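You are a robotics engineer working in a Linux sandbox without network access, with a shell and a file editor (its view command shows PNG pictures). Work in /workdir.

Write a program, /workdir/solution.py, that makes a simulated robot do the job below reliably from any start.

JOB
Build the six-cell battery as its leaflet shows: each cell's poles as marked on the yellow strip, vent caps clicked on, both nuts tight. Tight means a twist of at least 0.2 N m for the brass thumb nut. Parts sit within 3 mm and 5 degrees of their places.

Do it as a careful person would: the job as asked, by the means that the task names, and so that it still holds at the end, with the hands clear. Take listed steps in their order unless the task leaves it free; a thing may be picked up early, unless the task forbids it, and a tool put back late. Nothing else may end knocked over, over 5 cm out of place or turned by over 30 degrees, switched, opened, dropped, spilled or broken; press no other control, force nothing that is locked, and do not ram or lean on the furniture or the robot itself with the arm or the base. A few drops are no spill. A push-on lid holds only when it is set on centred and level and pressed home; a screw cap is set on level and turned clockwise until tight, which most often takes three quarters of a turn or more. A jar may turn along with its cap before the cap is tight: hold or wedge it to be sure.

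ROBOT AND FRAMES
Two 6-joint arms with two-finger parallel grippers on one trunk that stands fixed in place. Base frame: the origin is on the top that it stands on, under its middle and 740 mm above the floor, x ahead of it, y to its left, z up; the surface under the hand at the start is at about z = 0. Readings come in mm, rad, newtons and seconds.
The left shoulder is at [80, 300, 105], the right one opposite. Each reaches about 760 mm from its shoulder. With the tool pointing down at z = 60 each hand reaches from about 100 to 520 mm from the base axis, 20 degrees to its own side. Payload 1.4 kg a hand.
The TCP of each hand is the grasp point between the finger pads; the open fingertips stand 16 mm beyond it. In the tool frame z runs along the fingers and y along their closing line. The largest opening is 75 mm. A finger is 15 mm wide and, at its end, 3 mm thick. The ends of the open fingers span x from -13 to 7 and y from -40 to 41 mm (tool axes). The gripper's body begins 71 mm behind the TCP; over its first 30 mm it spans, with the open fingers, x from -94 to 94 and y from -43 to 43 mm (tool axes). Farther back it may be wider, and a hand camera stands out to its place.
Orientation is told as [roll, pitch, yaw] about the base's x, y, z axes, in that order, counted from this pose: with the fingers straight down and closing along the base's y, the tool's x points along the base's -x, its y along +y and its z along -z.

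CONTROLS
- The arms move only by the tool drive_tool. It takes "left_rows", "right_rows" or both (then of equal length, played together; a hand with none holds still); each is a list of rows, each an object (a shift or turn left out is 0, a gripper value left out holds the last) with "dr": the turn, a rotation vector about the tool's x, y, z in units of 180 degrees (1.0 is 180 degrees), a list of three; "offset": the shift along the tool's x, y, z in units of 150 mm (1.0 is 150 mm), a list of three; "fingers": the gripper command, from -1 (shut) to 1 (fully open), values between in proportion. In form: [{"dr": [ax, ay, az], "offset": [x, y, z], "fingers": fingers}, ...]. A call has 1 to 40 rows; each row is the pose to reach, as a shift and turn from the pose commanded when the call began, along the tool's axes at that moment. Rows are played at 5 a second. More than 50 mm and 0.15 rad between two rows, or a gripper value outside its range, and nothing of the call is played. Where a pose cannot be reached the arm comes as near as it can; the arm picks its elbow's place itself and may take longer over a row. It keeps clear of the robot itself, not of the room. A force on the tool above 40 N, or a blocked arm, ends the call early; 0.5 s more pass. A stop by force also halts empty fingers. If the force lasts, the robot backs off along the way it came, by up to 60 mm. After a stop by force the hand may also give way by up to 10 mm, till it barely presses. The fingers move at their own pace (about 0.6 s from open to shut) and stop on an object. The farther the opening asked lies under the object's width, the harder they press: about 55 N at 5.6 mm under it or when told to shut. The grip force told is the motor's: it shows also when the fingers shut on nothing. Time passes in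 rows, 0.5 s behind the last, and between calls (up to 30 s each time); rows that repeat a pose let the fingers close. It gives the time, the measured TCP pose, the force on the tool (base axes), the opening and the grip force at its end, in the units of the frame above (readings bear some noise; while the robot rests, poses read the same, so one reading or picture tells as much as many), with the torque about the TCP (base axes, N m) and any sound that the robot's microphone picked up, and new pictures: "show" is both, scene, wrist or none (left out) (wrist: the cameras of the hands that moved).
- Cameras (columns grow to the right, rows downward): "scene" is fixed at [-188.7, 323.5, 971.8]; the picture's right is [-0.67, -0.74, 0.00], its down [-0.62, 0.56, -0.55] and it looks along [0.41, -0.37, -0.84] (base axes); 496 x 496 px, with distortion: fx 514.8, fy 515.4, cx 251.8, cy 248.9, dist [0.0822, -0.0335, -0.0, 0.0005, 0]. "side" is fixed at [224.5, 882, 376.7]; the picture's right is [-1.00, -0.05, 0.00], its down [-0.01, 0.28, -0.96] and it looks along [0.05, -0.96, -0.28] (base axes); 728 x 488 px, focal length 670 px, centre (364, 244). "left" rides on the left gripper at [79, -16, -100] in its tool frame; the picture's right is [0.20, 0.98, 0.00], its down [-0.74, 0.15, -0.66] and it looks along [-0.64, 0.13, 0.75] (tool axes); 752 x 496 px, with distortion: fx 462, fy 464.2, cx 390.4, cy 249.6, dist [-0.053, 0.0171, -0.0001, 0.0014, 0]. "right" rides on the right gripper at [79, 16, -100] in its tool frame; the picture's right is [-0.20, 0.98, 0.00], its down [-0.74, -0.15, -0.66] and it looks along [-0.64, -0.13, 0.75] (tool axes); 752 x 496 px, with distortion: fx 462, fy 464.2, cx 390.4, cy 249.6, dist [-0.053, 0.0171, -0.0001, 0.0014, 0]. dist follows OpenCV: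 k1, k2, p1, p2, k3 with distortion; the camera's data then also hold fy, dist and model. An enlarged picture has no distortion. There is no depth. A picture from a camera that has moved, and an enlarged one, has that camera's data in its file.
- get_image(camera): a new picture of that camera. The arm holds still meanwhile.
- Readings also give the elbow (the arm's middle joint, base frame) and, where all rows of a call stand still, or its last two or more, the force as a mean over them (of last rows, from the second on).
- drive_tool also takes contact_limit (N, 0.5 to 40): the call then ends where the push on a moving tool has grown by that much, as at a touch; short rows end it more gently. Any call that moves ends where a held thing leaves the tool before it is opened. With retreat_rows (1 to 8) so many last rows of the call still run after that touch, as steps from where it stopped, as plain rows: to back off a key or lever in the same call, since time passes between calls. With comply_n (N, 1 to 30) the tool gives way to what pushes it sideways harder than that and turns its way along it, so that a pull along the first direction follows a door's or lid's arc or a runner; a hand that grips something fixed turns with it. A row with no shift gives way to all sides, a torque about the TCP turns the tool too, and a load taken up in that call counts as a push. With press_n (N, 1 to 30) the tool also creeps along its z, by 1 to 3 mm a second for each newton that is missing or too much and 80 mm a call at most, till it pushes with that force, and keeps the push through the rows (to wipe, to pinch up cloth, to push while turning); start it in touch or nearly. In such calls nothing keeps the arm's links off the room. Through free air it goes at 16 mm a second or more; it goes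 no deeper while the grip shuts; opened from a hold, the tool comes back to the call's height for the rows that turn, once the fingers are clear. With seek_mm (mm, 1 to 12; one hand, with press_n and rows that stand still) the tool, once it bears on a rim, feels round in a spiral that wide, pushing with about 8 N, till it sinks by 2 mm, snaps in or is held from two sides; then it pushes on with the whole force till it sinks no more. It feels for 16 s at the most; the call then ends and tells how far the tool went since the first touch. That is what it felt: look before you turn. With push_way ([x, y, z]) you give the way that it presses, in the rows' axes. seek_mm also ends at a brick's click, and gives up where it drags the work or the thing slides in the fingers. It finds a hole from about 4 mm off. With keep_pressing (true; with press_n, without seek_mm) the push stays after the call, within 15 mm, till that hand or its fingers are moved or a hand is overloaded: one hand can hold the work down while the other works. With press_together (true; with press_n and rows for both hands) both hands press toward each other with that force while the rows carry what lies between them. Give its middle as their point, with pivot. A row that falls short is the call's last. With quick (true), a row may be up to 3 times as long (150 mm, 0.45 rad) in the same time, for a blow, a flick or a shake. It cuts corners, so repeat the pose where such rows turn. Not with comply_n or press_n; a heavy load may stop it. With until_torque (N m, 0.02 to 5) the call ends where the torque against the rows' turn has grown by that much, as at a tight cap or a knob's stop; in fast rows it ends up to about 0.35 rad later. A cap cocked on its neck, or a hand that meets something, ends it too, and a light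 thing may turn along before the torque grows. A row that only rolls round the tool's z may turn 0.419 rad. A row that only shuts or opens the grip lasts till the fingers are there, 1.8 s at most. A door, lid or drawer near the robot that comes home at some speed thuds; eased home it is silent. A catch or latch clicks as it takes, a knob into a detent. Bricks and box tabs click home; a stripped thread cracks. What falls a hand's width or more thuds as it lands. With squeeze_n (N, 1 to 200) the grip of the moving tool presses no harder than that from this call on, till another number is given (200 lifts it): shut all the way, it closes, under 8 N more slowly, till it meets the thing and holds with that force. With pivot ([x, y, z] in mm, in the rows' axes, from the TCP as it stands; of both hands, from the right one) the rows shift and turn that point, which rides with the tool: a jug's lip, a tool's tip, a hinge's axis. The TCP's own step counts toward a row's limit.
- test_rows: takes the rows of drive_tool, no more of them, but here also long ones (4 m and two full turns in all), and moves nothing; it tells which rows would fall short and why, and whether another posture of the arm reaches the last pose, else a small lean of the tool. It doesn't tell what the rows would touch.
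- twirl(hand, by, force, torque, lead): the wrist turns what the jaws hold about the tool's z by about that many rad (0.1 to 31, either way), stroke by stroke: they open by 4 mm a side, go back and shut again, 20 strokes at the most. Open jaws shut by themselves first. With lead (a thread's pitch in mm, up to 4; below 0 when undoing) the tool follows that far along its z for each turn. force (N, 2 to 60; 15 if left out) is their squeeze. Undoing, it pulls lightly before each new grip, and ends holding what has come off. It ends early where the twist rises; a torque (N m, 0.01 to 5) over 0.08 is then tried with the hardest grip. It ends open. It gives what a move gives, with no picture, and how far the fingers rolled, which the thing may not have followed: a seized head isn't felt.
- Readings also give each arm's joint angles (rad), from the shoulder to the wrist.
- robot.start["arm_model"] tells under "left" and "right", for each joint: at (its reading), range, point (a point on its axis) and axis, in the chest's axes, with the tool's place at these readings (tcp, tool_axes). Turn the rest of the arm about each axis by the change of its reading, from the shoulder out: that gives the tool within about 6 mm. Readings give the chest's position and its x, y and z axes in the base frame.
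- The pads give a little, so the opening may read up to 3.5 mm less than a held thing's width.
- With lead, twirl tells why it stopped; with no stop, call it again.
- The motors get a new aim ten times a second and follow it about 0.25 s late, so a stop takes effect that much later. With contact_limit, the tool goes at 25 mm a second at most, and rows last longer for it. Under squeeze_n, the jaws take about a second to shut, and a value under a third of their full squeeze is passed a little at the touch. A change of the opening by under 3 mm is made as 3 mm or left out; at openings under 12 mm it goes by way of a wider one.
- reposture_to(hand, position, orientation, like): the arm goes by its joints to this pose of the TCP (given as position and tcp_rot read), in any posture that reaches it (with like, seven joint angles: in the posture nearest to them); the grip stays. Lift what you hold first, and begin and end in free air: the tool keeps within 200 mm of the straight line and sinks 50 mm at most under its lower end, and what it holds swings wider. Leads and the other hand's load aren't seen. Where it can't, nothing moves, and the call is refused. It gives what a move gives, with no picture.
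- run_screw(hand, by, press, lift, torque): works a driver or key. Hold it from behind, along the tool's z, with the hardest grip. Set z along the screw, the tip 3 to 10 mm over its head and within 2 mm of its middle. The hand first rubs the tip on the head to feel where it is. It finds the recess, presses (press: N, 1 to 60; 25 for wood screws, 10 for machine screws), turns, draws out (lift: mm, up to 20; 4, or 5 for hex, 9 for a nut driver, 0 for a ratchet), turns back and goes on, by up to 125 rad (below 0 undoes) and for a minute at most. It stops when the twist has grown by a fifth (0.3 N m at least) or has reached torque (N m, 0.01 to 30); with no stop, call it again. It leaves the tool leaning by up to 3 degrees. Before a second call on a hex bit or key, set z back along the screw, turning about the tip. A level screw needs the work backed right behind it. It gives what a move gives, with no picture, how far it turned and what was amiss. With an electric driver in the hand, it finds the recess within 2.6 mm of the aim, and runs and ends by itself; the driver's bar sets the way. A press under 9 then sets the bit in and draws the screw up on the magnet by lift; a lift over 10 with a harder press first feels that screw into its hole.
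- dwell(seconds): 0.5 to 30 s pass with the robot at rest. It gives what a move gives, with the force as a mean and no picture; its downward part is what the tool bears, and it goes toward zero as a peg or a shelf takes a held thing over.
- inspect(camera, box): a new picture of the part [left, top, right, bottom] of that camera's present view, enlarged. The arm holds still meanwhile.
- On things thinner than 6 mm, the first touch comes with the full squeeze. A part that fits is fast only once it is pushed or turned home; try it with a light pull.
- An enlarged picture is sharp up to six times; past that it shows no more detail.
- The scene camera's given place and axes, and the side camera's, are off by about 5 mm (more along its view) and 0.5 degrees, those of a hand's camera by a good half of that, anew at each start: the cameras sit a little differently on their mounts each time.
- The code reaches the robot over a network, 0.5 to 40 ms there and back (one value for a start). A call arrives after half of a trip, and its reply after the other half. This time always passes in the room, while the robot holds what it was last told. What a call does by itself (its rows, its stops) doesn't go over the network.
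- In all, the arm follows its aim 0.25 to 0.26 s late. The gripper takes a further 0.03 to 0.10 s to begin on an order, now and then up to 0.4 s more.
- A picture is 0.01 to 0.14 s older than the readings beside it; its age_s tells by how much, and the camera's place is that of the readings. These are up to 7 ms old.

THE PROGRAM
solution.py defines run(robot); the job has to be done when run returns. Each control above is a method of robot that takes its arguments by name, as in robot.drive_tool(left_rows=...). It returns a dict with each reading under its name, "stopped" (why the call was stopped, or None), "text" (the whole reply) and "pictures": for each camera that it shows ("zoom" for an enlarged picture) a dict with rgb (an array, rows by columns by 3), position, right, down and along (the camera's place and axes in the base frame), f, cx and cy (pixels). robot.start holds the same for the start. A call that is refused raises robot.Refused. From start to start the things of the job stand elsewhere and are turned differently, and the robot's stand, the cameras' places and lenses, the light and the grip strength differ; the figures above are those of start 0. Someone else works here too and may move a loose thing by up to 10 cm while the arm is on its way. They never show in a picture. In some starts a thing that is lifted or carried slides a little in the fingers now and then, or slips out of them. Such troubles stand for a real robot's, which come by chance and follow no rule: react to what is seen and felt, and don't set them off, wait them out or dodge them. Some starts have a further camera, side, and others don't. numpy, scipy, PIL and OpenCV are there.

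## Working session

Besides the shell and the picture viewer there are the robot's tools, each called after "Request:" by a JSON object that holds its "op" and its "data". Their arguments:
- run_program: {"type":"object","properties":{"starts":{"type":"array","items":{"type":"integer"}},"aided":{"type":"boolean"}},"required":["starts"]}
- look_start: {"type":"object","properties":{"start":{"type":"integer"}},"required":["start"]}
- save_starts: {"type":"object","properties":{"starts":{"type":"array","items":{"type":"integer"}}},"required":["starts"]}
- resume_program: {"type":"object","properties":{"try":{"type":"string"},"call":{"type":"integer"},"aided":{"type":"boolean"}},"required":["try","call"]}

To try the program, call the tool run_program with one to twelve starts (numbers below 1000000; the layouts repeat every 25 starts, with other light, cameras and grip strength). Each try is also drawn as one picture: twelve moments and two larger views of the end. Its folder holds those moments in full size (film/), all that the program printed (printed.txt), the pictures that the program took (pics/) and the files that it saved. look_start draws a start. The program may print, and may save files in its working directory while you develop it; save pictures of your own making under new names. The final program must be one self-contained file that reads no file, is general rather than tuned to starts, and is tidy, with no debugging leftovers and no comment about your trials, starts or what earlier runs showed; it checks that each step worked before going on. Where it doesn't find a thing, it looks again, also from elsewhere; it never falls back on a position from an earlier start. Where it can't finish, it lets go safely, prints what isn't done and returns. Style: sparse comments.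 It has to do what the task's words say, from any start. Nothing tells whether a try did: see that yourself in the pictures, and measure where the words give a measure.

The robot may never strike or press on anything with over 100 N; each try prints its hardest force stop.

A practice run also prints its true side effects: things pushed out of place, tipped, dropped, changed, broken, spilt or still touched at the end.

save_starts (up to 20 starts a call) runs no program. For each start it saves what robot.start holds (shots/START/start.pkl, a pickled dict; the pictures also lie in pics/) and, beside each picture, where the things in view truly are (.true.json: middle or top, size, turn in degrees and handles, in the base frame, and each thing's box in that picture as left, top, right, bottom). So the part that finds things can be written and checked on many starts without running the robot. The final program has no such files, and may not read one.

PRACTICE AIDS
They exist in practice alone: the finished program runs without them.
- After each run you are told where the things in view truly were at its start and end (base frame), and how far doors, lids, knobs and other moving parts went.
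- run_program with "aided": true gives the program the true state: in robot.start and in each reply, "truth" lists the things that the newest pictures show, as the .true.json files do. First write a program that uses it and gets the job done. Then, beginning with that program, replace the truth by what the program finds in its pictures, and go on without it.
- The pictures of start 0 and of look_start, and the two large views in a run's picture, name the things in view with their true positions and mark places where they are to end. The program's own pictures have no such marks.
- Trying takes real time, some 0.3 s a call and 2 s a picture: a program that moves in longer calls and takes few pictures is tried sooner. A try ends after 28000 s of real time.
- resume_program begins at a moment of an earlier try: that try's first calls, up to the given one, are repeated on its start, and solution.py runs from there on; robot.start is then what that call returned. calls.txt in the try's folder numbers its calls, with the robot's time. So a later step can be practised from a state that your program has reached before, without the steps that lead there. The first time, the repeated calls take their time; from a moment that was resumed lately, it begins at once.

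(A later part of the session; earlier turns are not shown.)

```bash
cd /workdir; cat src/90_job.py
```

```text
# ---------------------------------------------------------------- the job

def allow(mm, up, tilt, yaw):
    return np.array([mm, mm, up, tilt * DEG, tilt * DEG, yaw * DEG])


class Job:
    # How near a part must be over its place before it goes down.
    AIM = dict(cell=allow(1.2, 2.5, 1.5, 2), cap=allow(0.6, 1.5, 2.5, 30), link=allow(0.8, 1.5, 2.5, 2),
               cover=allow(0.8, 2, 1, 0.35), nut=allow(0.5, 1.5, 2, 30))

    # Where else to aim if it doesn't go in: mm along and across the line of sight, and degrees. For the rest, and for the cover.
    TRIES = ([(0, 0, 0), (1.5, 0, 0), (-1.5, 0, 0), (0, 1.2, 0), (0, -1.2, 0), (3, 0, 0), (-3, 0, 0)],
             [(0, 0, 0), (0, 0, 0), (0, 0, 0.7), (0, 0, -0.7), (2, 0, 0), (-2, 0, 0), (0, 2, 0), (0, -2, 0)])

    # Twists (N m) as read, with the joints' friction: from where a nut bears, and where it is well tight.
    SNUG, TIGHT = 0.18, 0.5

    def __init__(self, robot):
        self.rig = Rig(robot)
        self.world, self.space, self.belief = self.rig.world, self.rig.space, self.rig.belief
        self.planner, self.steps, self.rounds = Planner(self.rig), [], []
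        self.part, self.shaken, self.doubt, self.whole = None, False, False, set()

    def lay_out(self):
        """The leaflet's steps. The carrier's frame has the strip at -y and pocket 1 at -x."""
        rig, world = self.rig, self.world
        if not rig.explore(lambda: world.all('carrier')):
            raise Trouble('the carrier is not to be found')
        carrier = world.all('carrier')[0]
        for _ in range(3):
            side = int(world.strip < 0)
            if abs(world.strip) > 5 and (abs(world.marks[side]) > 2).sum() >= 3:
                break
            out = carrier.where()[:3, 1] * (2 * side - 1)
            marks = move(carrier.where(), np.outer(np.arange(6) - 2.5, PITCH * X) + 25 * Z) + 32 * out
            rig.view_from_above(rig.arms, marks, np.ones(6), out)
        if not world.strip:
            raise Trouble('the yellow strip was not seen')
        side = int(world.strip < 0)
        red_first = (world.marks[side] * (-1) ** np.arange(6)).sum() * (1 - 2 * side) >= 0
        carrier.become(carrier.guess() @ flat(0, 0, np.pi * side))
        pockets = [Place('cell', f'cell {i + 1}', carrier, flat((i - 2.5) * PITCH, 0, np.pi * ((i % 2 == 0) != red_first), FLOOR)) for i in range(6)]
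        caps = [Place('cap', f'vent cap {i + 1}', pocket, pose(LID * Z)) for i, pocket in enumerate(pockets)]
        links = [Place('link', f'link {i + 1}-{i + 2}', carrier, flat((i - 2) * PITCH, POST * (-1) ** i, 0, FLOOR + COLLAR), pockets[i:i + 2])
                 for i in range(5)]
        cover = Place('cover', 'the cover', carrier, pose(COVER_SEAT * Z))
        nuts = [Place('nut', f'thumb nut {i + 1}', carrier, pose((x, 0, NUT_SEAT + THREAD_START))) for i, x in enumerate((-STUD, STUD))]
        self.steps = [pockets[::2], pockets[1::2], caps, links[::2], links[1::2], [cover], nuts]
        # One nut run home alone would tip the cover, so the other is brought down to it first.
        self.rounds = [(nuts[0], 0.6), (nuts[1], None), (nuts[0], None), (nuts[1], None)]

    def line(self, arm, T, grasp, rises):
        Q, leans = arm.column(T[None], grasp[None], np.asarray(rises, float))
        if np.isinf(leans).any():
            raise Trouble(f'out of the {arm.name} arm\'s reach')
        return Q[0]

    def rise(self, arm, T, height, speed=0.6):
        """Straight up from here, or leaning about T where reach runs out, as far as the robot's own body allows."""
        Q, leans = arm.column(T[None], (inv(T) @ arm.where())[None], np.linspace(0, height, 12)[1:])
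        Q = np.vstack([arm.q, Q[np.isfinite(leans)]])
        gaps = arm.own_gaps(Q, arm.width)
        Q = Q[1:np.argmin(np.r_[gaps > min(gaps[0], 0) - 4, False])]
        if len(Q):
            self.rig.glide(arm, Q, speed)

    def sight(self, arm, T, grasp, height, point):
        """Takes the hand over T, set back as far as its camera needs to have the point in view."""
        back, shares, shifts = unit((T @ grasp)[:3, 0] * (1, 1, 0)), np.array([1, 0.8, 0.6]), (-50, -25, 0, 25, 50, 80, 120)
        ways, frame = np.array(list(itertools.product(shifts, shares))), self.rig.frames[arm.name]
        Q, leans = arm.column(np.array([pose(k * back) @ T for k in shifts]), grasp, shares * height)
        Q, leans = Q.reshape(-1, 6), leans.ravel()
        eyes = arm.where(Q) @ arm.mount.T
        P = ((point - eyes[:, :3, 3])[:, None] @ eyes[:, :3, :3])[:, 0]
        gaps = self.space.gaps(arm, Q, max(arm.opening, arm.width * bool(arm.held)), arm.held and move(arm.held.T, arm.held.shape.bulk))
        cost = 30 * np.maximum(-0.3 - P[:, 1] / P[:, 2], 0) + abs(ways) @ (0.01, -3) + 30 * np.exp(-gaps.min(1) / 4) + leans
        if not arm.held:
            cost += 6 * (frame.at(frame.clear, frame.pixels(P[:, None] + np.outer((-7, 0, 7), X))) == 0).mean(1)
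        cost[leans > (22 * DEG if arm.held and arm.held.kind == 'cell' else 1)] += 50
        self.rig.travel(arm, Q[cost.argmin()])

    def take(self, arm, part, later):
        rig, grips, kind = self.rig, self.planner.grips(part), part.kind
        rises, choice = self.planner.rises(kind, self.planner.sunk(part)), None
        for attempt in range(5):
            costs = self.planner.at_part(arm, part) + later
            if choice is not None and costs[choice] < costs.min() + 2 and part.fit and norm(part.where()[:3, 3] - T[:3, 3]) < 15:
                break
            choice = np.unravel_index(costs.argmin(), costs.shape)
            if np.isinf(costs[choice]):
                raise Trouble(f'no way to take the {kind} as it now lies')
            turned, grasp, width = grips.turns[choice[0]], grips.poses[choice[1]], grips.widths[choice[1]]
            T, arm.opening = part.where() @ turned, min(width + 22, 75)
            self.sight(arm, T, grasp, rises[2] + 45 - 15 * (attempt % 2), move(T, part.shape.key))
            rig.look(arm, part)
            if part.lost or self.planner.grips(part) is not grips:
                raise Trouble(f'the {kind} does not lie as it did')
        else:
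            if not part.fit and (part.sightings < 4 or part.failures > 1):
                self.world.forget(part)
            raise Trouble(f'the {kind} was not seen well')
        Q = self.line(arm, part.where() @ turned, grasp, rises)
        spares = np.array([22, 16, 11, self.planner.spare][3 * (grips is ASKEW[kind]):])
        spares = spares[(lowest_tip(part.where() @ turned @ grasp, width + spares) > 1) | (spares == spares[-1])]
        gaps = np.array([self.space.gaps(arm, Q, width + spare, skip=part)[:, 2:].min() for spare in spares])
        spare = spares[np.argmax(np.minimum(gaps, spares / 2) + 0.01 * spares)]
        arm.opening, room = min(width + spare, 75), np.clip(min(gaps[spares == spare][0], spare / 2) / 3, 1, 2.5)
        rig.travel(arm, Q[2], 0.6)
        if part not in rig.look(arm, part, most=4, seek=False):
            raise Trouble(f'the {kind} is not under the hand')
        T = part.where() @ turned
        rig.settle(arm, pose(rises[2] * Z) @ T @ grasp, grips.pad, allow(room, 5, 4, 4), 5)
        rig.glide(arm, self.line(arm, T, grasp, rises[1::-1]), 0.3)
        if not rig.settle(arm, T @ grasp, grips.pad, allow(1.8, 1.3, 3, 3 if kind != 'cover' else 1.5) * (1, 1, 1, 1, 1, 9 if len(grips.turns) > 2 and not part.fallen() else 1), 6):
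            if norm(move(arm.where(), grips.pad) - move(T @ grasp, grips.pad)) > 4:
                raise Trouble(f'the fingers did not get round the {kind}')
        rig.shut(arm, 12 if grips.shorts[choice[1]] else 200)
        if not -4.5 - 6 * (grips is ASKEW[kind]) < arm.width - width < 2.5:
            raise Trouble(f'the fingers missed the {kind}')
        self.hold(arm, part)
        if grips.shorts[choice[1]]:
            self.draw_out(arm, part)
        self.rise(arm, part.where(), grips.top)
        rig.look(arm, part, most=3)

    def draw_out(self, arm, part):
        """Draws a part that could only be pinched by its rim back to where the fingers get round it."""
        back = -unit(arm.where()[:3, 2] * (1, 1, 0))
        Q, room = arm.solve(np.array([pose(k * back + 3 * Z) for k in range(0, 41, 4)]) @ arm.where())
        Q = Q[:1 + np.argmin(np.r_[(room > 0.03) & (self.space.gaps(arm, Q, arm.width)[:, 2:].min(1) > 1), False][1:])]
        self.rig.glide(arm, np.vstack([Q, arm.solve(pose(-2.5 * Z) @ arm.where(Q[-1]))[0]]), 0.2, False)
        self.let_go(arm, None)
        part.restart(flat(*part.T[:2, 3]), np.zeros((6, 6)))
        part.loosen(part.resting(5, 4))

    def hold(self, arm, part):
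        """The part now rides with the hand, squared and centred between the fingers."""
        floor = self.world.floor
        floor.votes[floor.near(part, 15) & (not self.planner.sunk(part))] = 2
        part.pass_to(arm)
        arm.held, arm.gripped = part, arm.width
        self.unsettle(part, *(2, 8) if self.planner.askew else (1, 2))
        pinch = part.shape.key[2] * Z
        across = part.T[1, :3]
        axes = [Z] if len(GRIPS[part.kind].turns) > 2 and abs(across[2]) < 0.7 else np.delete(np.eye(3), abs(across).argmax(), 0)
        rows = [np.r_[across, np.cross(pinch, across)]] + [np.r_[0, 0, 0, np.cross(axis, across)] for axis in axes]
        misses = np.r_[-move(part.T, pinch)[1], -(axes @ across)]
        self.belief.measure(Guess(None, rows @ part.A), misses, [0.3, 0.01, 0.01][:len(rows)])

    def unsettle(self, part, mm, deg):
        A = adjoint(pose(part.shape.key[2] * Z))
        part.loosen(A @ spread(mm, deg) @ A.T)

    def offset(self, part, seat):
        """How far a part is from its seat: sideways and upward (mm), tilt and turn (degrees)."""
        T = inv(seat) @ part.where()
        count = len(GRIPS[part.kind].turns)
        return norm(T[:2, 3]), T[2, 3], lean(T) / DEG, abs(wrap(yaw_of(T) * count)) / count / DEG * (count < 3)

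    def watch(self, arm, part, place):
        """Looks at a part and at what it goes onto."""
        near = [p.part for p in place.pockets] + [place.base()] * (place.base() is not None)
        good = self.rig.look(arm, part, *near, most=3 + len(near), seek=False)
        if part.kind == 'nut' and place.holder and part is arm.held:
            self.rig.overlook(move(place.where(), [0 * Z]), part, place.base(), detail=2.6, seek=False)
        placed = lambda: any(t.kind == 'carrier' or isinstance(t.holder, Thing) for t in good)
        if place.holder and (part.kind == 'cover' or not placed()):
            carrier = self.steps[0][0].holder
            good += self.rig.overlook(move(carrier.where(), carrier.shape.bulk), part, carrier, detail=1.3, seek=False)
            if carrier.lost or not (placed() or part.kind == 'cover'):
                raise Trouble(f'the place of {place.name} is not where it was')
        return part in good

    def put(self, arm, places):
        rig, part = self.rig, arm.held
        kind, grips = part.kind, GRIPS[part.kind]
        costs = {place: self.planner.at_place(arm, place, part)[:, 0] for place in places}
        place = min(costs, key=lambda p: costs[p].min())
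        if np.isinf(costs[place].min()):
            return self.set_down(arm)
        turned, rises = grips.turns[costs[place].argmin()], self.planner.rises(kind, place.entry)
        seat = lambda: place.where() @ turned
        line = lambda heights: self.line(arm, seat(), inv(part.T), heights)
        self.unsettle(part, 0.3, 0.7)
        aside = 70 * seat()[:3, 1] * np.sign(seat()[:3, 1] @ (arm.chain.base - seat()[:3, 3])) * (kind == 'cover' and place.entry > 0)
        self.sight(arm, pose(aside) @ seat(), inv(part.T), rises[-1], move(seat(), place.entry * Z))
        rig.look(arm, part, place.base())
        rig.travel(arm, line(rises)[-1], then=line(np.linspace(rises[-1], place.entry + 8, 8)), speed=0.6)
        self.watch(arm, part, place)
        if place.holder is None:
            rig.glide(arm, line([3, -1]), 0.15, False)
            if self.offset(part, seat())[1] > 7:
                self.planner.barred.append(seat()[:3, 3])
                raise Trouble(f'something keeps the {kind} off the table')
        else:
            ahead = unit((part.where() - arm.camera().T)[:3, 3] * (1, 1, 0))
            for along, across, twist in self.TRIES[kind == 'cover']:
                shift = pose(along * ahead + across * np.cross(Z, ahead))
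                if self.insert(arm, part, place, lambda: shift @ seat() @ flat(0, 0, twist * DEG)):
                    break
                rig.glide(arm, line(np.linspace(self.offset(part, seat())[1], place.entry + 6, 5)[1:]), 0.2)
                self.watch(arm, part, place)
            else:
                raise Trouble(f'{place.name} does not go in')
            self.seated(part, place, seat())
        self.let_go(arm, place.base())
        self.check(arm, part, place, turned)

    def insert(self, arm, part, place, seat):
        rig, within, entry = self.rig, self.AIM[part.kind], place.entry
        height = lambda: self.offset(part, seat())[1]
        drop = np.eye(6)[1] / (norm(seat()[:2, 3] - arm.chain.base[:2]) - arm.chain.OUT)
        for attempt in range(4):
            hover = arm.where(self.line(arm, seat(), inv(part.T), [entry - 1])[0] - 4.5 * drop)
            if attempt and rig.settle(arm, hover, part.T[:3, 3], within, 0):
                break
            rig.settle(arm, hover, part.T[:3, 3], within)
            self.watch(arm, part, place)
            if self.offset(part, seat())[0] > 20:
                break
        if self.offset(part, seat())[0] > 5:
            raise Trouble(f'{place.name} cannot be brought over its place')
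        rig.drive(arm, arm.commands(arm.q + np.linspace(0, height() - entry + 6, 7)[[1, 2, 3, 4, 5, 6, 6], None] * drop))
        for force in (4, 7):
            if height() > entry - 3.5:
                self.press(arm, part, force)
        if part.kind == 'nut':
            return self.start_thread(arm, part, height)
        if height() > entry - 3:
            return False
        if part.kind == 'cap':
            return self.snap(arm, part, height)
        rig.glide(arm, self.line(arm, seat(), inv(part.T), np.linspace(height(), -1.5, 4)[1:]), 0.15, False)
        self.unsettle(part, 0.7, 1.5)
        place.base().loosen(place.base().resting(0.7, 0.3))
        self.watch(arm, part, place)
        _, up, tilt, _ = self.offset(part, seat())
        return up < 3.5 + 0.4 * tilt * (part.kind == 'cover') and tilt < (11 if part.kind == 'cover' else 7)

    def press(self, arm, part, force):
        self.rig.drive(arm, [arm.q + arm.sag(arm.q) + arm.strain(arm.q, -force * Z, part.T[:3, 3])] * 2)

    def snap(self, arm, part, height):
        for force in range(8, 33, 4):
            self.press(arm, part, force)
            snapped = 'snap' in self.rig.heard
            if snapped or height() < -5:
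                break
        self.press(arm, part, 0)
        return snapped

    def twist(self, arm, Q, push, speed):
        Q = arm.paced(Q, speed)
        Q = np.vstack([Q, Q[-1]])
        self.rig.drive(arm, arm.commands(Q) + [arm.strain(q, -push * Z, GRIPS['nut'].pad) for q in Q])

    def start_thread(self, arm, nut, height):
        """Turns the nut to and fro under a light push till it has dropped over the stud's tip."""
        for _ in range(2):
            T = pose(nut.where()[:3, 3])
            Q, free = (a[len(a) // 2:] for a in self.planner.sweep(arm, T, inv(T) @ arm.where(), nut))
            path = Q[:1 + np.argmin(np.r_[free[1:23], 0])]
            self.twist(arm, path, 3, 0.5)
            if height() < 5:
                break
            self.twist(arm, path[::-1], 3, 0.5)
            if height() >= 5:
                break
        return height() < 5

    def seated(self, part, place, seat):
        """A part that has gone home shows where it was in the hand, which betters the aim with the next one."""
        base = place.base().guess()
        off = (base @ (inv(base.T) @ seat)).inv() @ part.guess()
        self.belief.measure(Guess(None, off.A[:2]), -nudge_of(off.T)[:2], [0.6, 0.6])

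    def let_go(self, arm, holder):
        rig, part = self.rig, arm.held
        T = part.where()
        spares = np.array([14, 10, 7, 5])
        gaps = np.array([self.space.gaps(arm, arm.q, arm.gripped + spare + 1.5)[0, 4:].min() for spare in spares])
        part.pass_to(holder)
        arm.held = None
        rig.release(arm, arm.gripped + 1.5 + spares[np.argmax(np.minimum(gaps, spares / 2))])
        self.rise(arm, T, GRIPS[part.kind].clear + 15, 0.3)

    def sits(self, part, place, play=1.0):
        seats = place.where() @ GRIPS[part.kind].turns[:2]
        side, up, tilt, turn = min((self.offset(part, seat) for seat in seats), key=lambda off: off[3])
        return side < 2 * play and abs(up) < (5 if part.kind == 'nut' else 1.6 * play) and max(tilt, turn) < 3.3 * play

    def check(self, arm, part, place, turned):
        """Makes sure that a part that was let go sits as it should, by a second look from elsewhere if need be."""
        rig, grips, seat = self.rig, GRIPS[part.kind], place.where() @ turned
        if place.holder is None:
            part.restart(place.rest, np.zeros((6, 6)))
            part.loosen(part.resting(3 + 20 * lean(inv(place.T) @ place.rest), 4))
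            part.moves += 1
            self.rise(arm, seat, grips.top - grips.clear - 15)
            return rig.look(arm, part)
        home, doubt = inv(part.holder.where()) @ seat, spread((1.2, 1.2, 3.5 if part.kind == 'nut' else 1.2), 2)
        place.part = part
        for look in range(5):
            part.restart(home, doubt * (1, 1, 1, 9, 9)[look])
            if look > 1:
                rig.view_from_above([arm], move(seat, part.shape.bulk), np.ones(len(part.shape.bulk)), wanted=[part])
            seen = bool(part.fit) if look > 1 else self.watch(arm, part, place)
            if not look:
                self.rise(arm, seat, grips.top - grips.clear - 15)
            if seen and self.sits(part, place, 1 + 0.1 * look):
                return
            if part.kind == 'cap' and look:
                return part.restart(home, doubt / 9)
            if seen and look > 2:
                break
        place.part = None
        if seen:
            part.pass_to(None)
        else:
            self.world.forget(part)
        raise Trouble(f'{place.name} does not sit right')

    def set_down(self, arm):
        places = [place for places in self.steps for place in places if place.kind == arm.held.kind and not place.part]
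        spot = self.loosely(lambda: self.planner.relay(arm, arm.held, 0, self.planner.ends(places)))[1]
        if spot is None:
            raise Trouble(f'no spot to set the {arm.held.kind} down on')
        self.put(arm, [spot])

    def loosely(self, plan):
        """The best plan with the usual room for the fingers; if that is poor, with less room or with the hand askew."""
        ways = []
        for manner in ((8.0, False, 0), (4.0, False, 8), (6.0, True, 12), (1.0, False, 40), (1.0, True, 44)):
            if ways and min(ways)[0] < manner[2] + 14:
                break
            self.planner.spare, self.planner.askew = manner[:2]
            way = plan()
            ways.append((way[0] + manner[2], manner, way))
        _, (self.planner.spare, self.planner.askew, _), way = min(ways)
        return way

    def torque(self, arm, nut):
        """The twist (N m) with which the nut resists a clockwise turn, the joints' friction included."""
        return arm.torque[2] + np.cross(arm.where()[:3, 3] - nut.where()[:3, 3], arm.force)[2] / 1000

    def wring(self, arm, nut, path, torque, near):
        """One stroke, in shorter steps near the seat and in the hardest grip once the nut bears. Returns its last twist."""
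        at, end, firm = 0, len(path) - 1, torque > self.SNUG
        self.rig.shut(arm, 200 if firm else 25)
        if not 22 < arm.width < 27.5:
            raise Trouble('the fingers missed a nut')
        last = 0
        while at < end:
            degrees = np.clip((0.9 - last) / 0.2, 1, 4) if firm else 30 if near else 360
            to = min(at + degrees / 5, end)
            Q = between(np.linspace(at, to, 2 + int(to - at)), np.arange(end + 1), path)
            if firm:
                self.rig.drive(arm, arm.commands(Q)[[-1, -1]])
            else:
                self.twist(arm, Q[1:], 1, 0.9)
            at, before, last = to, last, self.torque(arm, nut)
            torque = min((before + last) / 2, last) if firm else min(last, self.TIGHT)
            if torque > self.TIGHT:
                break
            if torque > self.SNUG and not firm and at < end:
                self.rig.shut(arm)
                firm = True
        self.rig.release(arm, NUT_OPENING)
        if torque <= self.TIGHT:
            self.rig.glide(arm, path[::-1])
        nut.T = nut.T @ pose(-THREAD_PITCH * at / 72 * Z)
        nut.loosen(spread((0, 0, 0.3), 0))
        return torque

    def screw(self, place, level=None):
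        """Runs a nut down, stroke by stroke, to that height over the level cover; or else till it is tight."""
        rig, nut, cover = self.rig, place.part, self.steps[-2][0].part
        self.part, height = nut, lambda: nut.T[2, 3] - NUT_SEAT
        nut.restart(pose((place.T[0, 3], 0, nut.T[2, 3])), spread((0.2, 0.2, 1), 0.3))
        arm, poses = self.planner.stroke(nut, place.where() @ pose(-THREAD_START * Z))
        arm.opening = NUT_OPENING
        self.sight(arm, nut.where(), poses[0], 60, nut.where()[:3, 3])
        rig.look(arm, nut, place.base())
        rig.travel(arm, self.line(arm, nut.where(), poses[0], [17])[0], 0.6)
        if not self.watch(arm, nut, place):
            raise Trouble(f'{place.name} is not under the hand')
        rig.glide(arm, self.line(arm, nut.where(), poses[0], [8, 0]), 0.3)
        torque = self.TIGHT * place.tight
        for _ in range(6 + 900 // len(poses)):
            cover.loosen(spread(0.15, 0.05))
            self.watch(arm, nut, place)
            if level is not None and height() < level + 2 * (torque > self.SNUG):
                break
            rig.settle(arm, nut.where() @ poses[0], GRIPS['nut'].pad, allow(2, 1.5, 3, 6), 3)
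            torque = self.wring(arm, nut, arm.solve(nut.where() @ poses)[0], torque, height() < 1.5 or torque > self.SNUG)
            place.tight = torque > self.TIGHT
            if place.tight:
                break
        else:
            raise Trouble(f'{place.name} does not run down')
        self.rise(arm, nut.where(), 50, 0.4)

    def audit(self):
        """Opens again each place whose part has been knocked off it. Returns whether there was one."""
        rig, carrier = self.rig, self.steps[0][0].holder
        places = [place for places in self.steps[3:] for place in places if place.part]
        places = [place for place in places if place.kind == places[-1].kind]
        if places:
            rig.overlook(move(carrier.where(), carrier.shape.bulk), *(place.part for place in places), detail=1.4, seek=False)
        for place in places:
            part = place.part
            part.misses = min(part.misses, 1)
            for _ in range(3):
                if part.misses in (1, 2):
                    part.loosen(spread(0.7, 1))
                    rig.view_from_above(rig.arms, move(part.where(), part.shape.bulk), np.ones(len(part.shape.bulk)), wanted=[part])
            if part.misses > 2:
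                place.part, place.tight = None, False
                self.world.forget(part)
        self.doubt = False
        return not all(place.part for place in places)

    def advance(self):
        """Makes one move toward the first step that isn't done."""
        rig, world, carrier = self.rig, self.world, self.steps[0][0].holder
        places = next((left for places in self.steps if (left := [place for place in places if not place.part])), None)
        if carrier.lost:
            rig.overlook(world.floor.grid[world.floor.near(carrier, 100)])
        for arm in rig.arms:
            if arm.held:
                due = places and places[0].kind == arm.held.kind and not carrier.lost
                return self.put(arm, places) if due and arm.held.failures % 3 < 2 else self.set_down(arm)
        if not carrier.lost and (self.doubt or places and places[0].kind == 'cover') and self.audit():
            return
        if not places:
            self.screw(*self.rounds[0])
            return self.rounds.pop(0)
        kind = places[0].kind
        if not rig.explore(lambda: world.loose(kind) and not carrier.lost):
            raise Trouble(f'no {"carrier" if carrier.lost else kind} is to be found')
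        astray = [part for part in world.loose(kind) if self.planner.sunk(part) and part.failures < 3]
        cost, arm, part, targets, later = self.loosely(lambda: self.planner.choose(astray or world.loose(kind), places))
        if np.isinf(cost):
            for part in world.loose(kind):
                part.failures += 1
                rig.view_from_above(rig.arms, move(part.where(), part.shape.bulk), np.ones(len(part.shape.bulk)), wanted=[part])
            rig.explore(lambda: kind not in world.missing(), 4)
            raise Trouble(f'no {kind} can be brought to its place')
        self.part, self.whole = part, set(FALLEN) - set(world.missing())
        self.take(arm, part, later)
        if arm.held:
            self.put(arm, targets)

    def recover(self):
        """Gets a working hand clear, and finds out how things stand."""
        rig, world, drop = self.rig, self.world, None
        for arm in rig.arms:
            if arm.held and arm.width < arm.gripped - 4:
                drop = arm.held.middle()
                world.forget(arm.held)
                arm.held = None
            if not arm.held and not arm.opening:
                rig.release(arm, max(arm.width + 12, 40 * (drop is not None)))
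            if abs(arm.q - arm.rest).max() > 0.1:
                T = arm.held.where() if arm.held else arm.where()
                self.rise(arm, T, np.clip(170 - T[2, 3], 10, 70), 0.4)
                rig.look(arm, arm.held)
        if drop is not None:
            P = world.floor.grid[::2, ::2][norm(world.floor.grid[::2, ::2, :2] - drop[:2]) < 130] + 20 * Z
            for _ in range(2):
                rig.view_from_above(rig.arms, P, np.exp(-(norm(P[:, :2] - drop[:2]) / 90) ** 2))
        rig.explore(lambda: not self.whole & set(world.missing()), 12)
        self.shaken, self.doubt, self.whole = False, True, self.whole - set(world.missing())

    def insist(self, step, patience):
        """Repeats a step till it goes through."""
        for left in range(patience, -1, -1):
            try:
                if self.shaken:
                    self.recover()
                return step()
            except Trouble as trouble:
                self.shaken = True
                if not left:
                    raise
                print('Trying again:', trouble)
                if self.part:
                    self.part.failures += 1

    def build(self):
        if not self.steps:
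            self.insist(self.rig.survey, 3)
            self.insist(self.lay_out, 3)
        for _ in range(80):
            if self.rounds:
                self.insist(self.advance, 9)

    def clear(self, arm):
        if arm.held:
            self.set_down(arm)
        self.rig.travel(arm, PARK)

    def finish(self):
        """Sets down what is still held, takes the hands away, and tells what isn't done."""
        for arm in sorted(self.rig.arms, key=lambda arm: not arm.held):
            try:
                self.insist(lambda: self.clear(arm), 3)
            except Trouble as trouble:
                print(f'The {arm.name} hand is not back at rest:', trouble)
        undone = [f'{place.name} is not in place' for places in self.steps for place in places if not place.part]
        undone += [f'{place.name} is not tight' for places in self.steps[-1:] for place in places if not place.tight]
        print('Not done: ' + ('; '.join(undone) or 'the whole job') if undone or not self.steps else 'The battery is built.')


def run(robot):
    job = Job(robot)
    try:
        job.build()
    except Trouble as trouble:
        print('Giving up:', trouble)
    job.finish()
```

```bash
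cd /workdir; cat src/85_plan.py; grep -h "choose\|^ADV" runs/044_start169/log.txt | awk '/^ADV/{print last; print} {last=$0}' | sed -n '24,110p' | cut -c1-130 | grep choose
```

```text
# ---------------------------------------------------------------- ways to hold a part

class Grips:
    """The tool's poses in a part's frame: by closing line (degrees, width, height), by tilt about it, slant of it and how far short of the part's middle.

    The height is the fingertips' on a part that stands, and the pad's on one that has fallen."""
    # By kind: turns that leave the part alike, the rise that frees the fingers, and the height to lift it by.
    SIZES = dict(cell=(1, 38, 120), cap=(12, 13, 60), link=(2, 17, 65), cover=(2, 20, 70), nut=(12, 12, 60))

    def __init__(self, kind, ways, pad=(0.5, 0, 10), fallen=False):
        (turns, self.clear, self.top), self.kind, self.pad, found = self.SIZES[kind], kind, np.array(pad), []
        self.turns = np.array([flat(0, 0, 2 * np.pi * k / turns) for k in range(turns)])
        hand, top = np.vstack([hand_balls(1), hand_balls(-1)]), min(SHAPES[kind].hi[2], LID)
        for (yaw, width, height), tilt, slant, short in ways:
            T = flat(0, 0, yaw * DEG) @ pose((short, 0, height), spin(0, slant * DEG) @ spin(1, -tilt * DEG) @ DOWN) @ pose(-self.pad)
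            across, cost = T[:3, 1], 2.0 * bool(slant)
            if not fallen:
                width = (width + max(top - height - (width + 9) * abs(across[2]), 0) * abs(across[2])) / np.cos(slant * DEG)
                T[2, 3] += height - lowest_tip(T, width + 6)
                T[:2, 3] += ((top + height) / 2 * Z - T[:3, 3]) @ across * across[:2] / (across[:2] @ across[:2])
                upper = move(T, np.linspace((-12, 0, 16), (6, 0, 16), 19) + np.sign(across[2]) * width / 2 * Y)
                bite = top - upper[abs(upper @ np.cross(Z, across)).argmin(), 2]
                cost = 0.7 * ((tilt - 5) / 30) ** 2 + (slant / 17) ** 4 + max(5.5 - bite, 0) ** 2 / 2
            if (box_gaps(move(T, hand[:, :3]), SHAPES[kind].hull) > hand[:, 3] + 3).all():
                found.append((T, width, cost + short, tilt, short))
        self.poses, self.widths, self.costs, self.tilts, self.shorts = map(np.array, zip(*found))


def holds(lines, tilts=(-45, -30, -15, 0, 10, 20, 28, 34, 39, 43), slants=(0,), shorts=(0,)):
    return list(itertools.product(lines, tilts, slants, shorts))


CELL_LINES, ALL_ROUND = [(0, 52), (90, 32), (180, 52), (270, 32)], np.arange(-180, 180, 7.5)
GRIPS = dict(cell=Grips('cell', holds([(*line, 68) for line in CELL_LINES], range(-45, 61, 15)), (-2, 0, 2)),
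             cap=Grips('cap', holds([(0, 16, 3.5)])),
             link=Grips('link', holds([(0, 14, 7), (90, 24, 7)])),
             cover=Grips('cover', holds([(0, 15, 21)], range(-50, 41, 10))),
             nut=Grips('nut', holds([(0, 25.6, 5)])))
# For tight corners: the closing line slants, and the fingers square the part as they shut.
ASKEW = dict(cell=Grips('cell', holds([(*line, 62) for line in CELL_LINES], range(-45, 61, 15), (-18, -9, 9, 18)), (-2, 0, 2)),
             cap=Grips('cap', holds([(0, 16, 1.5), (15, 16, 1.5)], (-38, -30, -22, -15, 0, 10, 20, 28, 34, 39, 43), (-21, -11, 11, 21))
                       + holds([(yaw, 16, 1.2) for yaw in (0, 10, 20)], (-37, -32), (-12, -6, 0, 6, 12), (6, 8.5))),
             link=Grips('link', holds([(0, 14, 4), (90, 24, 6)], slants=(-24, -12, 12, 24))),
             cover=Grips('cover', holds([(0, 15, 20)], range(-50, 41, 10), (-16, -8, 8, 16))),
             nut=Grips('nut', holds([(0, 25.6, 2.5)], slants=(-18, -9, 9, 18))))
RIGHTING = dict(cell=Grips('cell', holds([(*line, z) for line in CELL_LINES for z in (76, 48, 20)], range(-120, 121, 15)), (0, 0, 7), True),
                cap=Grips('cap', holds([(0, 16, 8)], ALL_ROUND) + holds([(0, 16, 8)], (0, 10, 20), (-90, 90)), (0.5, 0, 12.5), True),
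                link=Grips('link', holds([(0, 14, 14), (90, 24, 15), (90, 58, 2)], ALL_ROUND), (0.5, 0, 12.5), True),
                cover=Grips('cover', holds([(0, 15, 32)], range(-60, 61, 15)), fallen=True),
                nut=Grips('nut', holds([(0, 25.6, 9.5)], ALL_ROUND), (0.5, 0, 12.5), True))


COVER_SEAT = FLOOR + COLLAR + LINK_TOP
NUT_SEAT, THREAD_START, THREAD_PITCH, NUT_OPENING = COVER_SEAT + PLATE, 5.5, 1.0, 42.0
# The height over its place at which a part first meets what takes it. A nut's place is where the thread begins.
ENTRY = dict(cell=RIM - FLOOR, cap=NOZZLE - LID, link=POST_TOP - COLLAR, cover=STUD_TOP - COVER_SEAT,
             nut=STUD_TOP - NUT_SEAT - THREAD_START)


class Place:
    def __init__(self, kind, name, holder, T, pockets=()):
        self.kind, self.name, self.holder, self.T, self.pockets = kind, name, holder, T, pockets
        self.entry, self.part, self.tight, self.rest = ENTRY[kind] * (holder is not None), None, False, T

    def base(self):
        return self.holder.part if isinstance(self.holder, Place) else self.holder

    def where(self):
        T = self.T if self.holder is None else self.base().where() @ self.T
        if self.pockets:
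            a, b = (move(p.part.where(), (0, self.T[1, 3] * p.T[1, 1], COLLAR)) for p in self.pockets)
            T = pose((a + b) / 2, square(np.c_[unit(b - a), np.cross(T[:3, 2], unit(b - a)), T[:3, 2]]))
        return T

class Planner:
    TWISTS = np.array([flat(0, 0, a * DEG) for a in range(360, -361, -5)])
    # Tilts from which a part that is let go rights itself.
    TILTS = dict(cell=(0, 10), cap=(0, 10, 20), nut=(0, 10, 18), link=(0, 10, 22), cover=(0,))

    def __init__(self, rig):
        self.arms, self.world, self.space = rig.arms, rig.world, rig.space
        self.spare, self.askew, self.barred = 8.0, False, []

    def rises(self, kind, entry):
        exact = max(entry, GRIPS[kind].clear) + 4
        return np.r_[0, exact / 2, exact, np.linspace(exact, GRIPS[kind].top, 4)[1:]]

    def rate(self, arm, grips, Ts, entry=0.0, skip=None, wanted=True):
        """Costs of holding a part and lifting it, by its pose and by grip. A part in the hand has only the grip that it is in."""
        kind, shape, rises, held = grips.kind, SHAPES[grips.kind], self.rises(grips.kind, entry), skip and skip is arm.held
        poses, widths = (inv(skip.T)[None], np.array([arm.width])) if held else (grips.poses, grips.widths)
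        costs, spare, least = np.full((len(Ts), len(poses)), np.inf), *((3, -1) if held else (self.spare, self.spare / 2 - 4))
        tools = Ts[:, None] @ poses
        room, slant = arm.solve(tools)[1], abs(tools[..., 2, 1])
        rolled = 13 * DEG * (kind == 'cover' and entry > 0)
        wanted = wanted & (slant < 0.72) & (tools[..., 2, 2] < -0.2) & (lowest_tip(tools, widths + spare) > 0.5 - 2 * bool(held))
        s, g = np.nonzero((room > (0.036 if held else 0.06) - rolled) & wanted)
        if len(s):
            Q, leans = arm.column(Ts[s], poses[g], rises)
            ok = (leans[:, 2] <= rolled) & (leans.max(1) < (24 if kind == 'cell' else 50) * DEG) & (abs(np.diff(Q, axis=1)).max((1, 2)) < 0.8)
            s, g, Q, leans = s[ok], g[ok], Q[ok], leans[ok]
        if len(s):
            bulk = shape.bulk - 7 * np.sign(np.round(shape.bulk - shape.middle)) * (grips is RIGHTING[kind])
            load = carry(np.linalg.inv(poses[g]), bulk)[:, None]
            load = np.where((rises > entry + 3)[:, None, None], load, -arm.chain.TIP * 0.8).reshape(Q.size // 6, -1, 3)
            gaps = self.space.gaps(arm, Q.reshape(-1, 6), np.repeat(widths[g] + spare, len(rises)), load, skip)
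            gaps = gaps.reshape(len(s), len(rises), -1).min(1)
            gaps[:, :5] += 2.5 * bool(held)
            cost = (3 * np.exp(-gaps / 5) + 4 * np.maximum(1 - gaps, 0)).sum(1) + 6 * slant[s, g]
            cost += 6 * np.exp(-arm.chain.room(Q[:, 2]) / 0.06) + 3 * np.exp(-np.maximum(room[s, g], 0) / 0.1)
            cost += (leans.max(1) / (15 if kind == 'cell' else 50) + leans[:, 2] / 3) / DEG
            end_low = abs((arm.where(Q[:, 2]) @ np.linalg.inv(poses[g]))[:, 2, 0]) * shape.hi[0] * (rolled > 0)
            costs[s, g] = np.where((gaps.min(1) > least) & (end_low < 3), cost + end_low, np.inf)
        if kind == 'nut' and entry:
            costs += sum(np.minimum(np.roll(costs, k, 0), 12) / (1 + k) for k in (1, 2, 3)) / 2
        return costs

    def grips(self, part):
        return (RIGHTING if part.fallen() else ASKEW if self.askew else GRIPS)[part.kind]

    def at_part(self, arm, part):
        """After failures with a part the costs are stirred, so that other grips get their turn."""
        grips = self.grips(part)
        costs = self.rate(arm, grips, part.where() @ grips.turns, self.sunk(part), part) + grips.costs
        return costs + part.failures * np.random.default_rng([part.failures, arm.side + 1]).uniform(1, 3, costs.shape[1])

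    def sunk(self, part):
        """How deep a loose part may sit on or in another one."""
        return ENTRY[part.kind] * (part.where()[2, 3] > 5 and not part.fallen())

    def at_place(self, arm, place, part=None):
        grips = GRIPS[place.kind]
        return self.rate(arm, grips, place.where() @ grips.turns, place.entry, part)

    def sweep(self, arm, T, grasp, nut):
        """Joint angles for turning a nut clockwise from +360 to -360 degrees, and which of them the arm can take."""
        Q, room = arm.solve(T @ self.TWISTS @ grasp)
        free = room > 0.05
        if free.any():
            free[free] = self.space.gaps(arm, Q[free], NUT_OPENING, skip=nut).min(1) > 1
        free[1:] &= ~free[:-1] | (abs(np.diff(Q, axis=0)).max(1) < 0.3)
        return Q, free

    def stroke(self, nut, T):
        """The arm, and the tool's poses about a nut at T, for the longest turn that can be made in one grip."""
        grips, ways = GRIPS['nut'], []
        for arm in self.arms:
            for grasp, cost in zip(grips.poses, grips.costs):
                free = self.sweep(arm, T, grasp, nut)[1]
                for a, b in np.nonzero(np.diff(np.r_[0, free, 0]))[0].reshape(-1, 2):
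                    starts = [i for i in range(a, min(b - 5, a + 6)) if self.open_above(arm, T @ self.TWISTS[i], grasp, nut)]
                    if starts:
                        poses = self.TWISTS[starts[0]:min(b, starts[0] + 34)] @ grasp
                        ways.append((len(poses) - 3 * cost + (abs(arm.q - arm.rest).max() > 0.1), arm, poses))
        if not ways:
            raise Trouble('no way to turn a nut')
        return max(ways, key=lambda way: way[0])[1:]

    def open_above(self, arm, T, grasp, nut):
        Q, leans = arm.column(T[None], grasp[None], np.array([0, 12, 24, 45.0]))
        return leans[0, 2] == 0 and np.isfinite(leans).all() and self.space.gaps(arm, Q[0], NUT_OPENING, skip=nut).min() > 1

    def spots(self, part, count):
        """Free points of the table for setting a part down, the handiest first."""
        floor, radius = self.world.floor, norm(part.shape.hi[:2])
        bare = cv2.distanceTransform(np.uint8((floor.votes > 0) | (floor.near(part, 25) & (part.holder is None))), cv2.DIST_L2, 5) * floor.STEP
        P = floor.grid[(bare > min(radius, 35) + 10) & (floor.grid[..., 0] > 110) & floor.inside(100)]
        free = np.min([box_gaps(move(inv(t.where()), P + 3 * Z), t.shape.hull) for t in self.world.shown() if t is not part], 0)
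        reach = np.max([norm(P - arm.chain.base) for arm in self.arms], 0)
        cost = np.where(free > min(radius, 30) + 18, reach / 60 + 40 / np.maximum(free - min(radius, 30), 1) + (free < 60), np.inf)
        found, cost = [], cost + np.maximum(220 - norm(P), 0) / 25
        for p in self.barred:
            cost += 10 * (norm(P - p) < 70)
        while len(found) < count and np.isfinite(cost).any():
            found.append(P[cost.argmin()])
            cost[norm(P - found[-1]) < 35 + 3 * len(found)] = np.inf
        return found

    def stands(self, part, p, upright, tilts=(0,)):
        """Ways to let a part go at p, upright or else lying: its poses, those that it then settles in, and their costs."""
        kind, rng = part.kind, np.random.default_rng([part.moves, part.failures, int(norm(p))])
        yaws = rng.uniform(0, np.pi) + np.arange(8) * np.pi / 4
        ways = [(part.shape.laid(axis, deg + tilt), part.shape.laid(axis, deg), abs(tilt) / 8)
                for deg in ([0] if upright else FALLEN[kind][1]) for tilt in tilts for axis in FALLEN[kind][0][:4 if deg or tilt else 1]]
        ways = [(flat(*p[:2], yaw) @ T, flat(*p[:2], yaw) @ rest, cost) for T, rest, cost in ways for yaw in yaws]
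        Ts, rests, costs = map(np.array, zip(*ways))
        P = carry(rests, part.shape.bulk).reshape(-1, 3)
        for thing in self.world.shown():
            if thing is not part and norm(thing.middle() - p) < thing.shape.size + 2 * part.shape.size + 15:
                costs[box_gaps(move(inv(thing.where()), P), thing.shape.hull).reshape(len(Ts), -1).min(1) < 15] = np.inf
        return Ts, rests, costs

    def there(self, arm, part, grips, Ts, costs, wanted=True):
        """Costs of setting a part down, by pose and by grip."""
        turns = grips.turns[:1]
        if part is arm.held and len(grips.turns) > 1:
            across = grips.turns[:, :3, :3] @ part.T[1, :3]
            turns = grips.turns if len(grips.turns) == 2 else grips.turns[abs(across[:, 0]) < 0.28]
        elif len(grips.turns) > 1:
            turns = grips.turns[::len(grips.turns) // 2]
        wanted = np.repeat(np.isfinite(costs), len(turns))[:, None] & wanted
        rated = self.rate(arm, grips, (Ts[:, None] @ turns).reshape(-1, 4, 4), 0.0, part, wanted)
        return rated.reshape(len(Ts), len(turns), -1).min(1) + costs[:, None]

    def ends(self, places):
        """What each grip costs at the best of these places. A steep one hides a cell's pocket from the hand's camera."""
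        costs = {arm: [self.at_place(arm, place).min(0) + 5 * (GRIPS[place.kind].tilts > 45) for place in places] for arm in self.arms}
        return {arm: np.min(costs[arm] or [0], 0) for arm in self.arms}

    def afterward(self, part, T, ends):
        """What it costs to go on with a part that has been set down at T."""
        grips, costs = (RIGHTING if lean(T) > 0.1 else GRIPS)[part.kind], [np.inf]
        held = {arm: arm.held for arm in self.arms}
        for arm in self.arms:
            arm.held = None
            if lean(T) > 0.1:
                first = self.rate(arm, grips, T @ grips.turns, skip=part).min(0)
                Ts, _, extra = self.stands(part, move(T, part.shape.middle), True, self.TILTS[part.kind])
                costs.append((first + self.there(arm, part, grips, Ts, extra, np.isfinite(first))).min() + 10)
            elif np.isfinite(ends[arm]).any():
                costs.append((self.rate(arm, grips, T @ grips.turns, skip=part).min(0) + grips.costs + ends[arm]).min())
            arm.held = held[arm]
        return min(costs)

    def relay(self, arm, part, first, ends, limit=np.inf):
        """The best spot for setting a part down and taking it anew: the whole cost, the spot, and each grip's cost there."""
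        best, grips, odd = (limit, None, None), self.grips(part), part.fallen() or part is arm.held
        for upright in (True, False)[:1 + odd]:
            tilts = (0,) if not odd else self.TILTS[part.kind] if upright else (0, 10)
            for p in self.spots(part, 12 if odd else 8):
                Ts, rests, costs = self.stands(part, p, upright, tilts)
                there = self.there(arm, part, grips, Ts, costs, np.isfinite(first))
                sums = (first + there).min(1) + 4 + 3 * part.moves
                for i in np.argsort(sums)[:4 if upright else 2]:
                    if sums[i] + (1 if upright else 14) < best[0]:
                        spot = Place(part.kind, 'a free spot', None, Ts[i])
                        spot.rest = rests[i]
                        cost = sums[i] + min(self.afterward(part, rests[i], ends), 60 + 9 * lean(rests[i]) if odd else np.inf)
                        best = min(best, (cost, spot, there[i]), key=lambda way: way[0])
            if best[0] < 45:
                break
        return best

    def choose(self, parts, places):
        """The next move: its cost, an arm, a part, the places it may go to, and what each grip costs from there on."""
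        idle, ends = {arm: 0.7 * (abs(arm.q - arm.rest).max() < 0.1) for arm in self.arms}, self.ends(places * (not self.askew))
        picks = {(arm, part): self.at_part(arm, part).min(0) + idle[arm] for arm in self.arms for part in parts}
        keys = sorted((key for key in picks if np.isfinite(picks[key]).any()), key=lambda key: picks[key].min())
        standing, fallen = ([key for key in keys if key[1].fallen() == down] for down in (False, True))
        ways = [((picks[arm, part] + ends[arm]).min(), arm, part, places, ends[arm]) for arm, part in standing]
        best = min(ways, key=lambda way: way[0], default=(np.inf,) * 5)
        for arm, part in fallen[:3] + standing[:2]:
            urgent = 20 * part.fallen()
            if best[0] + urgent > 9:
                cost, spot, there = self.relay(arm, part, picks[arm, part], ends, best[0] + urgent)
                best = (cost - urgent, arm, part, [spot], there) if spot else best
        return best
  choose 305-305 2.4s cost 3.0 right cap at [ 391. -257.] -> ['vent cap 1', 'vent cap 2', 'vent cap 4', 'vent cap 6']
  choose 337-337 2.0s cost 3.1 right cap at [ 390. -293.] -> ['vent cap 1', 'vent cap 2', 'vent cap 4']
  choose 341-341 1.5s cost 3.3 right cap at [ 445. -374.] -> ['vent cap 1', 'vent cap 2', 'vent cap 4']
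  choose 368-368 1.1s cost 3.7 right cap at [ 455. -240.] -> ['vent cap 1', 'vent cap 2']
  choose 386-386 2.1s cost 4.1 right cap at [ 160. -279.] -> ['vent cap 1', 'vent cap 2']
  choose 414-414 20.9s cost 74.2 right cap at [ 393. -134.] -> [('a free spot', 200.0, -90.0, 180)]
  choose 437-437 34.3s cost 76.2 right cap at [200. -91.] -> [('a free spot', 200.0, -90.0, 180)]
  choose 455-455 32.9s cost 79.2 right cap at [199. -90.] -> [('a free spot', 200.0, -90.0, 180)]
  choose 473-473 45.0s cost 82.2 right cap at [200. -92.] -> [('a free spot', 200.0, -90.0, 180)]
  choose 491-491 33.5s cost 85.2 right cap at [198. -91.] -> [('a free spot', 200.0, -90.0, 180)]
  choose 509-509 31.6s cost 88.2 right cap at [198. -91.] -> [('a free spot', 200.0, -90.0, 180)]
  choose 527-527 27.7s cost 91.2 right cap at [198. -90.] -> [('a free spot', 180.0, -50.0, 180)]
  choose 545-545 27.7s cost 94.2 right cap at [179. -52.] -> [('a free spot', 200.0, -90.0, 180)]
  choose 563-563 28.3s cost 97.2 right cap at [198. -92.] -> [('a free spot', 200.0, -90.0, 180)]
  choose 581-581 27.3s cost 100.2 right cap at [199. -91.] -> [('a free spot', 180.0, -50.0, 180)]
  choose 599-599 29.0s cost 103.2 right cap at [179. -53.] -> [('a free spot', 200.0, -90.0, 180)]
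  choose 617-617 32.3s cost 106.2 right cap at [198. -92.] -> [('a free spot', 200.0, -90.0, 180)]
  choose 635-635 29.3s cost 109.2 right cap at [198. -92.] -> [('a free spot', 200.0, -90.0, 180)]
  choose 653-653 30.8s cost 112.2 right cap at [199. -91.] -> [('a free spot', 200.0, -90.0, 180)]
  choose 671-671 37.2s cost 115.2 right cap at [199. -92.] -> [('a free spot', 200.0, -90.0, 180)]
  choose 690-690 27.2s cost 118.2 right cap at [200. -91.] -> [('a free spot', 200.0, -90.0, 180)]
  choose 708-708 30.1s cost 121.2 right cap at [200. -91.] -> [('a free spot', 200.0, -90.0, 180)]
  choose 727-727 29.4s cost 124.2 right cap at [199. -91.] -> [('a free spot', 200.0, -90.0, 180)]
  choose 745-745 29.5s cost 127.2 right cap at [198. -91.] -> [('a free spot', 200.0, -90.0, 180)]
  choose 763-763 28.1s cost 130.2 right cap at [199. -92.] -> [('a free spot', 200.0, -90.0, 180)]
  choose 781-781 31.7s cost 133.2 right cap at [199. -91.] -> [('a free spot', 180.0, -50.0, 180)]
  choose 799-799 35.7s cost 136.2 right cap at [179. -51.] -> [('a free spot', 200.0, -90.0, 180)]
  choose 818-818 31.0s cost 139.2 right cap at [199. -91.] -> [('a free spot', 200.0, -90.0, 180)]
  choose 836-836 33.5s cost 142.2 right cap at [200. -91.] -> [('a free spot', 200.0, -90.0, 180)]
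  choose 854-854 40.9s cost 145.2 right cap at [199. -91.] -> [('a free spot', 200.0, -90.0, 180)]
  choose 872-872 35.1s cost 148.2 right cap at [199. -91.] -> [('a free spot', 200.0, -90.0, 180)]
  choose 890-890 40.2s cost 151.2 right cap at [198. -90.] -> [('a free spot', 200.0, -90.0, 180)]
  choose 908-908 33.3s cost 154.2 right cap at [198. -90.] -> [('a free spot', 200.0, -90.0, 180)]
  choose 926-926 42.7s cost 157.2 right cap at [199. -91.] -> [('a free spot', 200.0, -90.0, 180)]
  choose 944-944 28.9s cost 160.2 right cap at [199. -92.] -> [('a free spot', 200.0, -90.0, 180)]
  choose 962-962 36.0s cost 163.2 right cap at [198. -91.] -> [('a free spot', 200.0, -90.0, 180)]
  choose 980-980 34.3s cost 166.2 right cap at [200. -91.] -> [('a free spot', 200.0, -90.0, 180)]
  choose 998-998 31.6s cost 169.2 right cap at [198. -91.] -> [('a free spot', 200.0, -90.0, 180)]
  choose 1016-1016 32.9s cost 172.2 right cap at [199. -91.] -> [('a free spot', 200.0, -90.0, 180)]
  choose 1034-1034 29.4s cost 175.2 right cap at [199. -91.] -> [('a free spot', 200.0, -90.0, 180)]
  choose 1052-1052 41.4s cost 178.2 right cap at [198. -91.] -> [('a free spot', 200.0, -90.0, 180)]
  choose 1070-1070 44.6s cost 181.2 right cap at [199. -90.] -> [('a free spot', 200.0, -90.0, 180)]
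  choose 1088-1088 48.9s cost 184.2 right cap at [197. -92.] -> [('a free spot', 200.0, -90.0, 180)]
```

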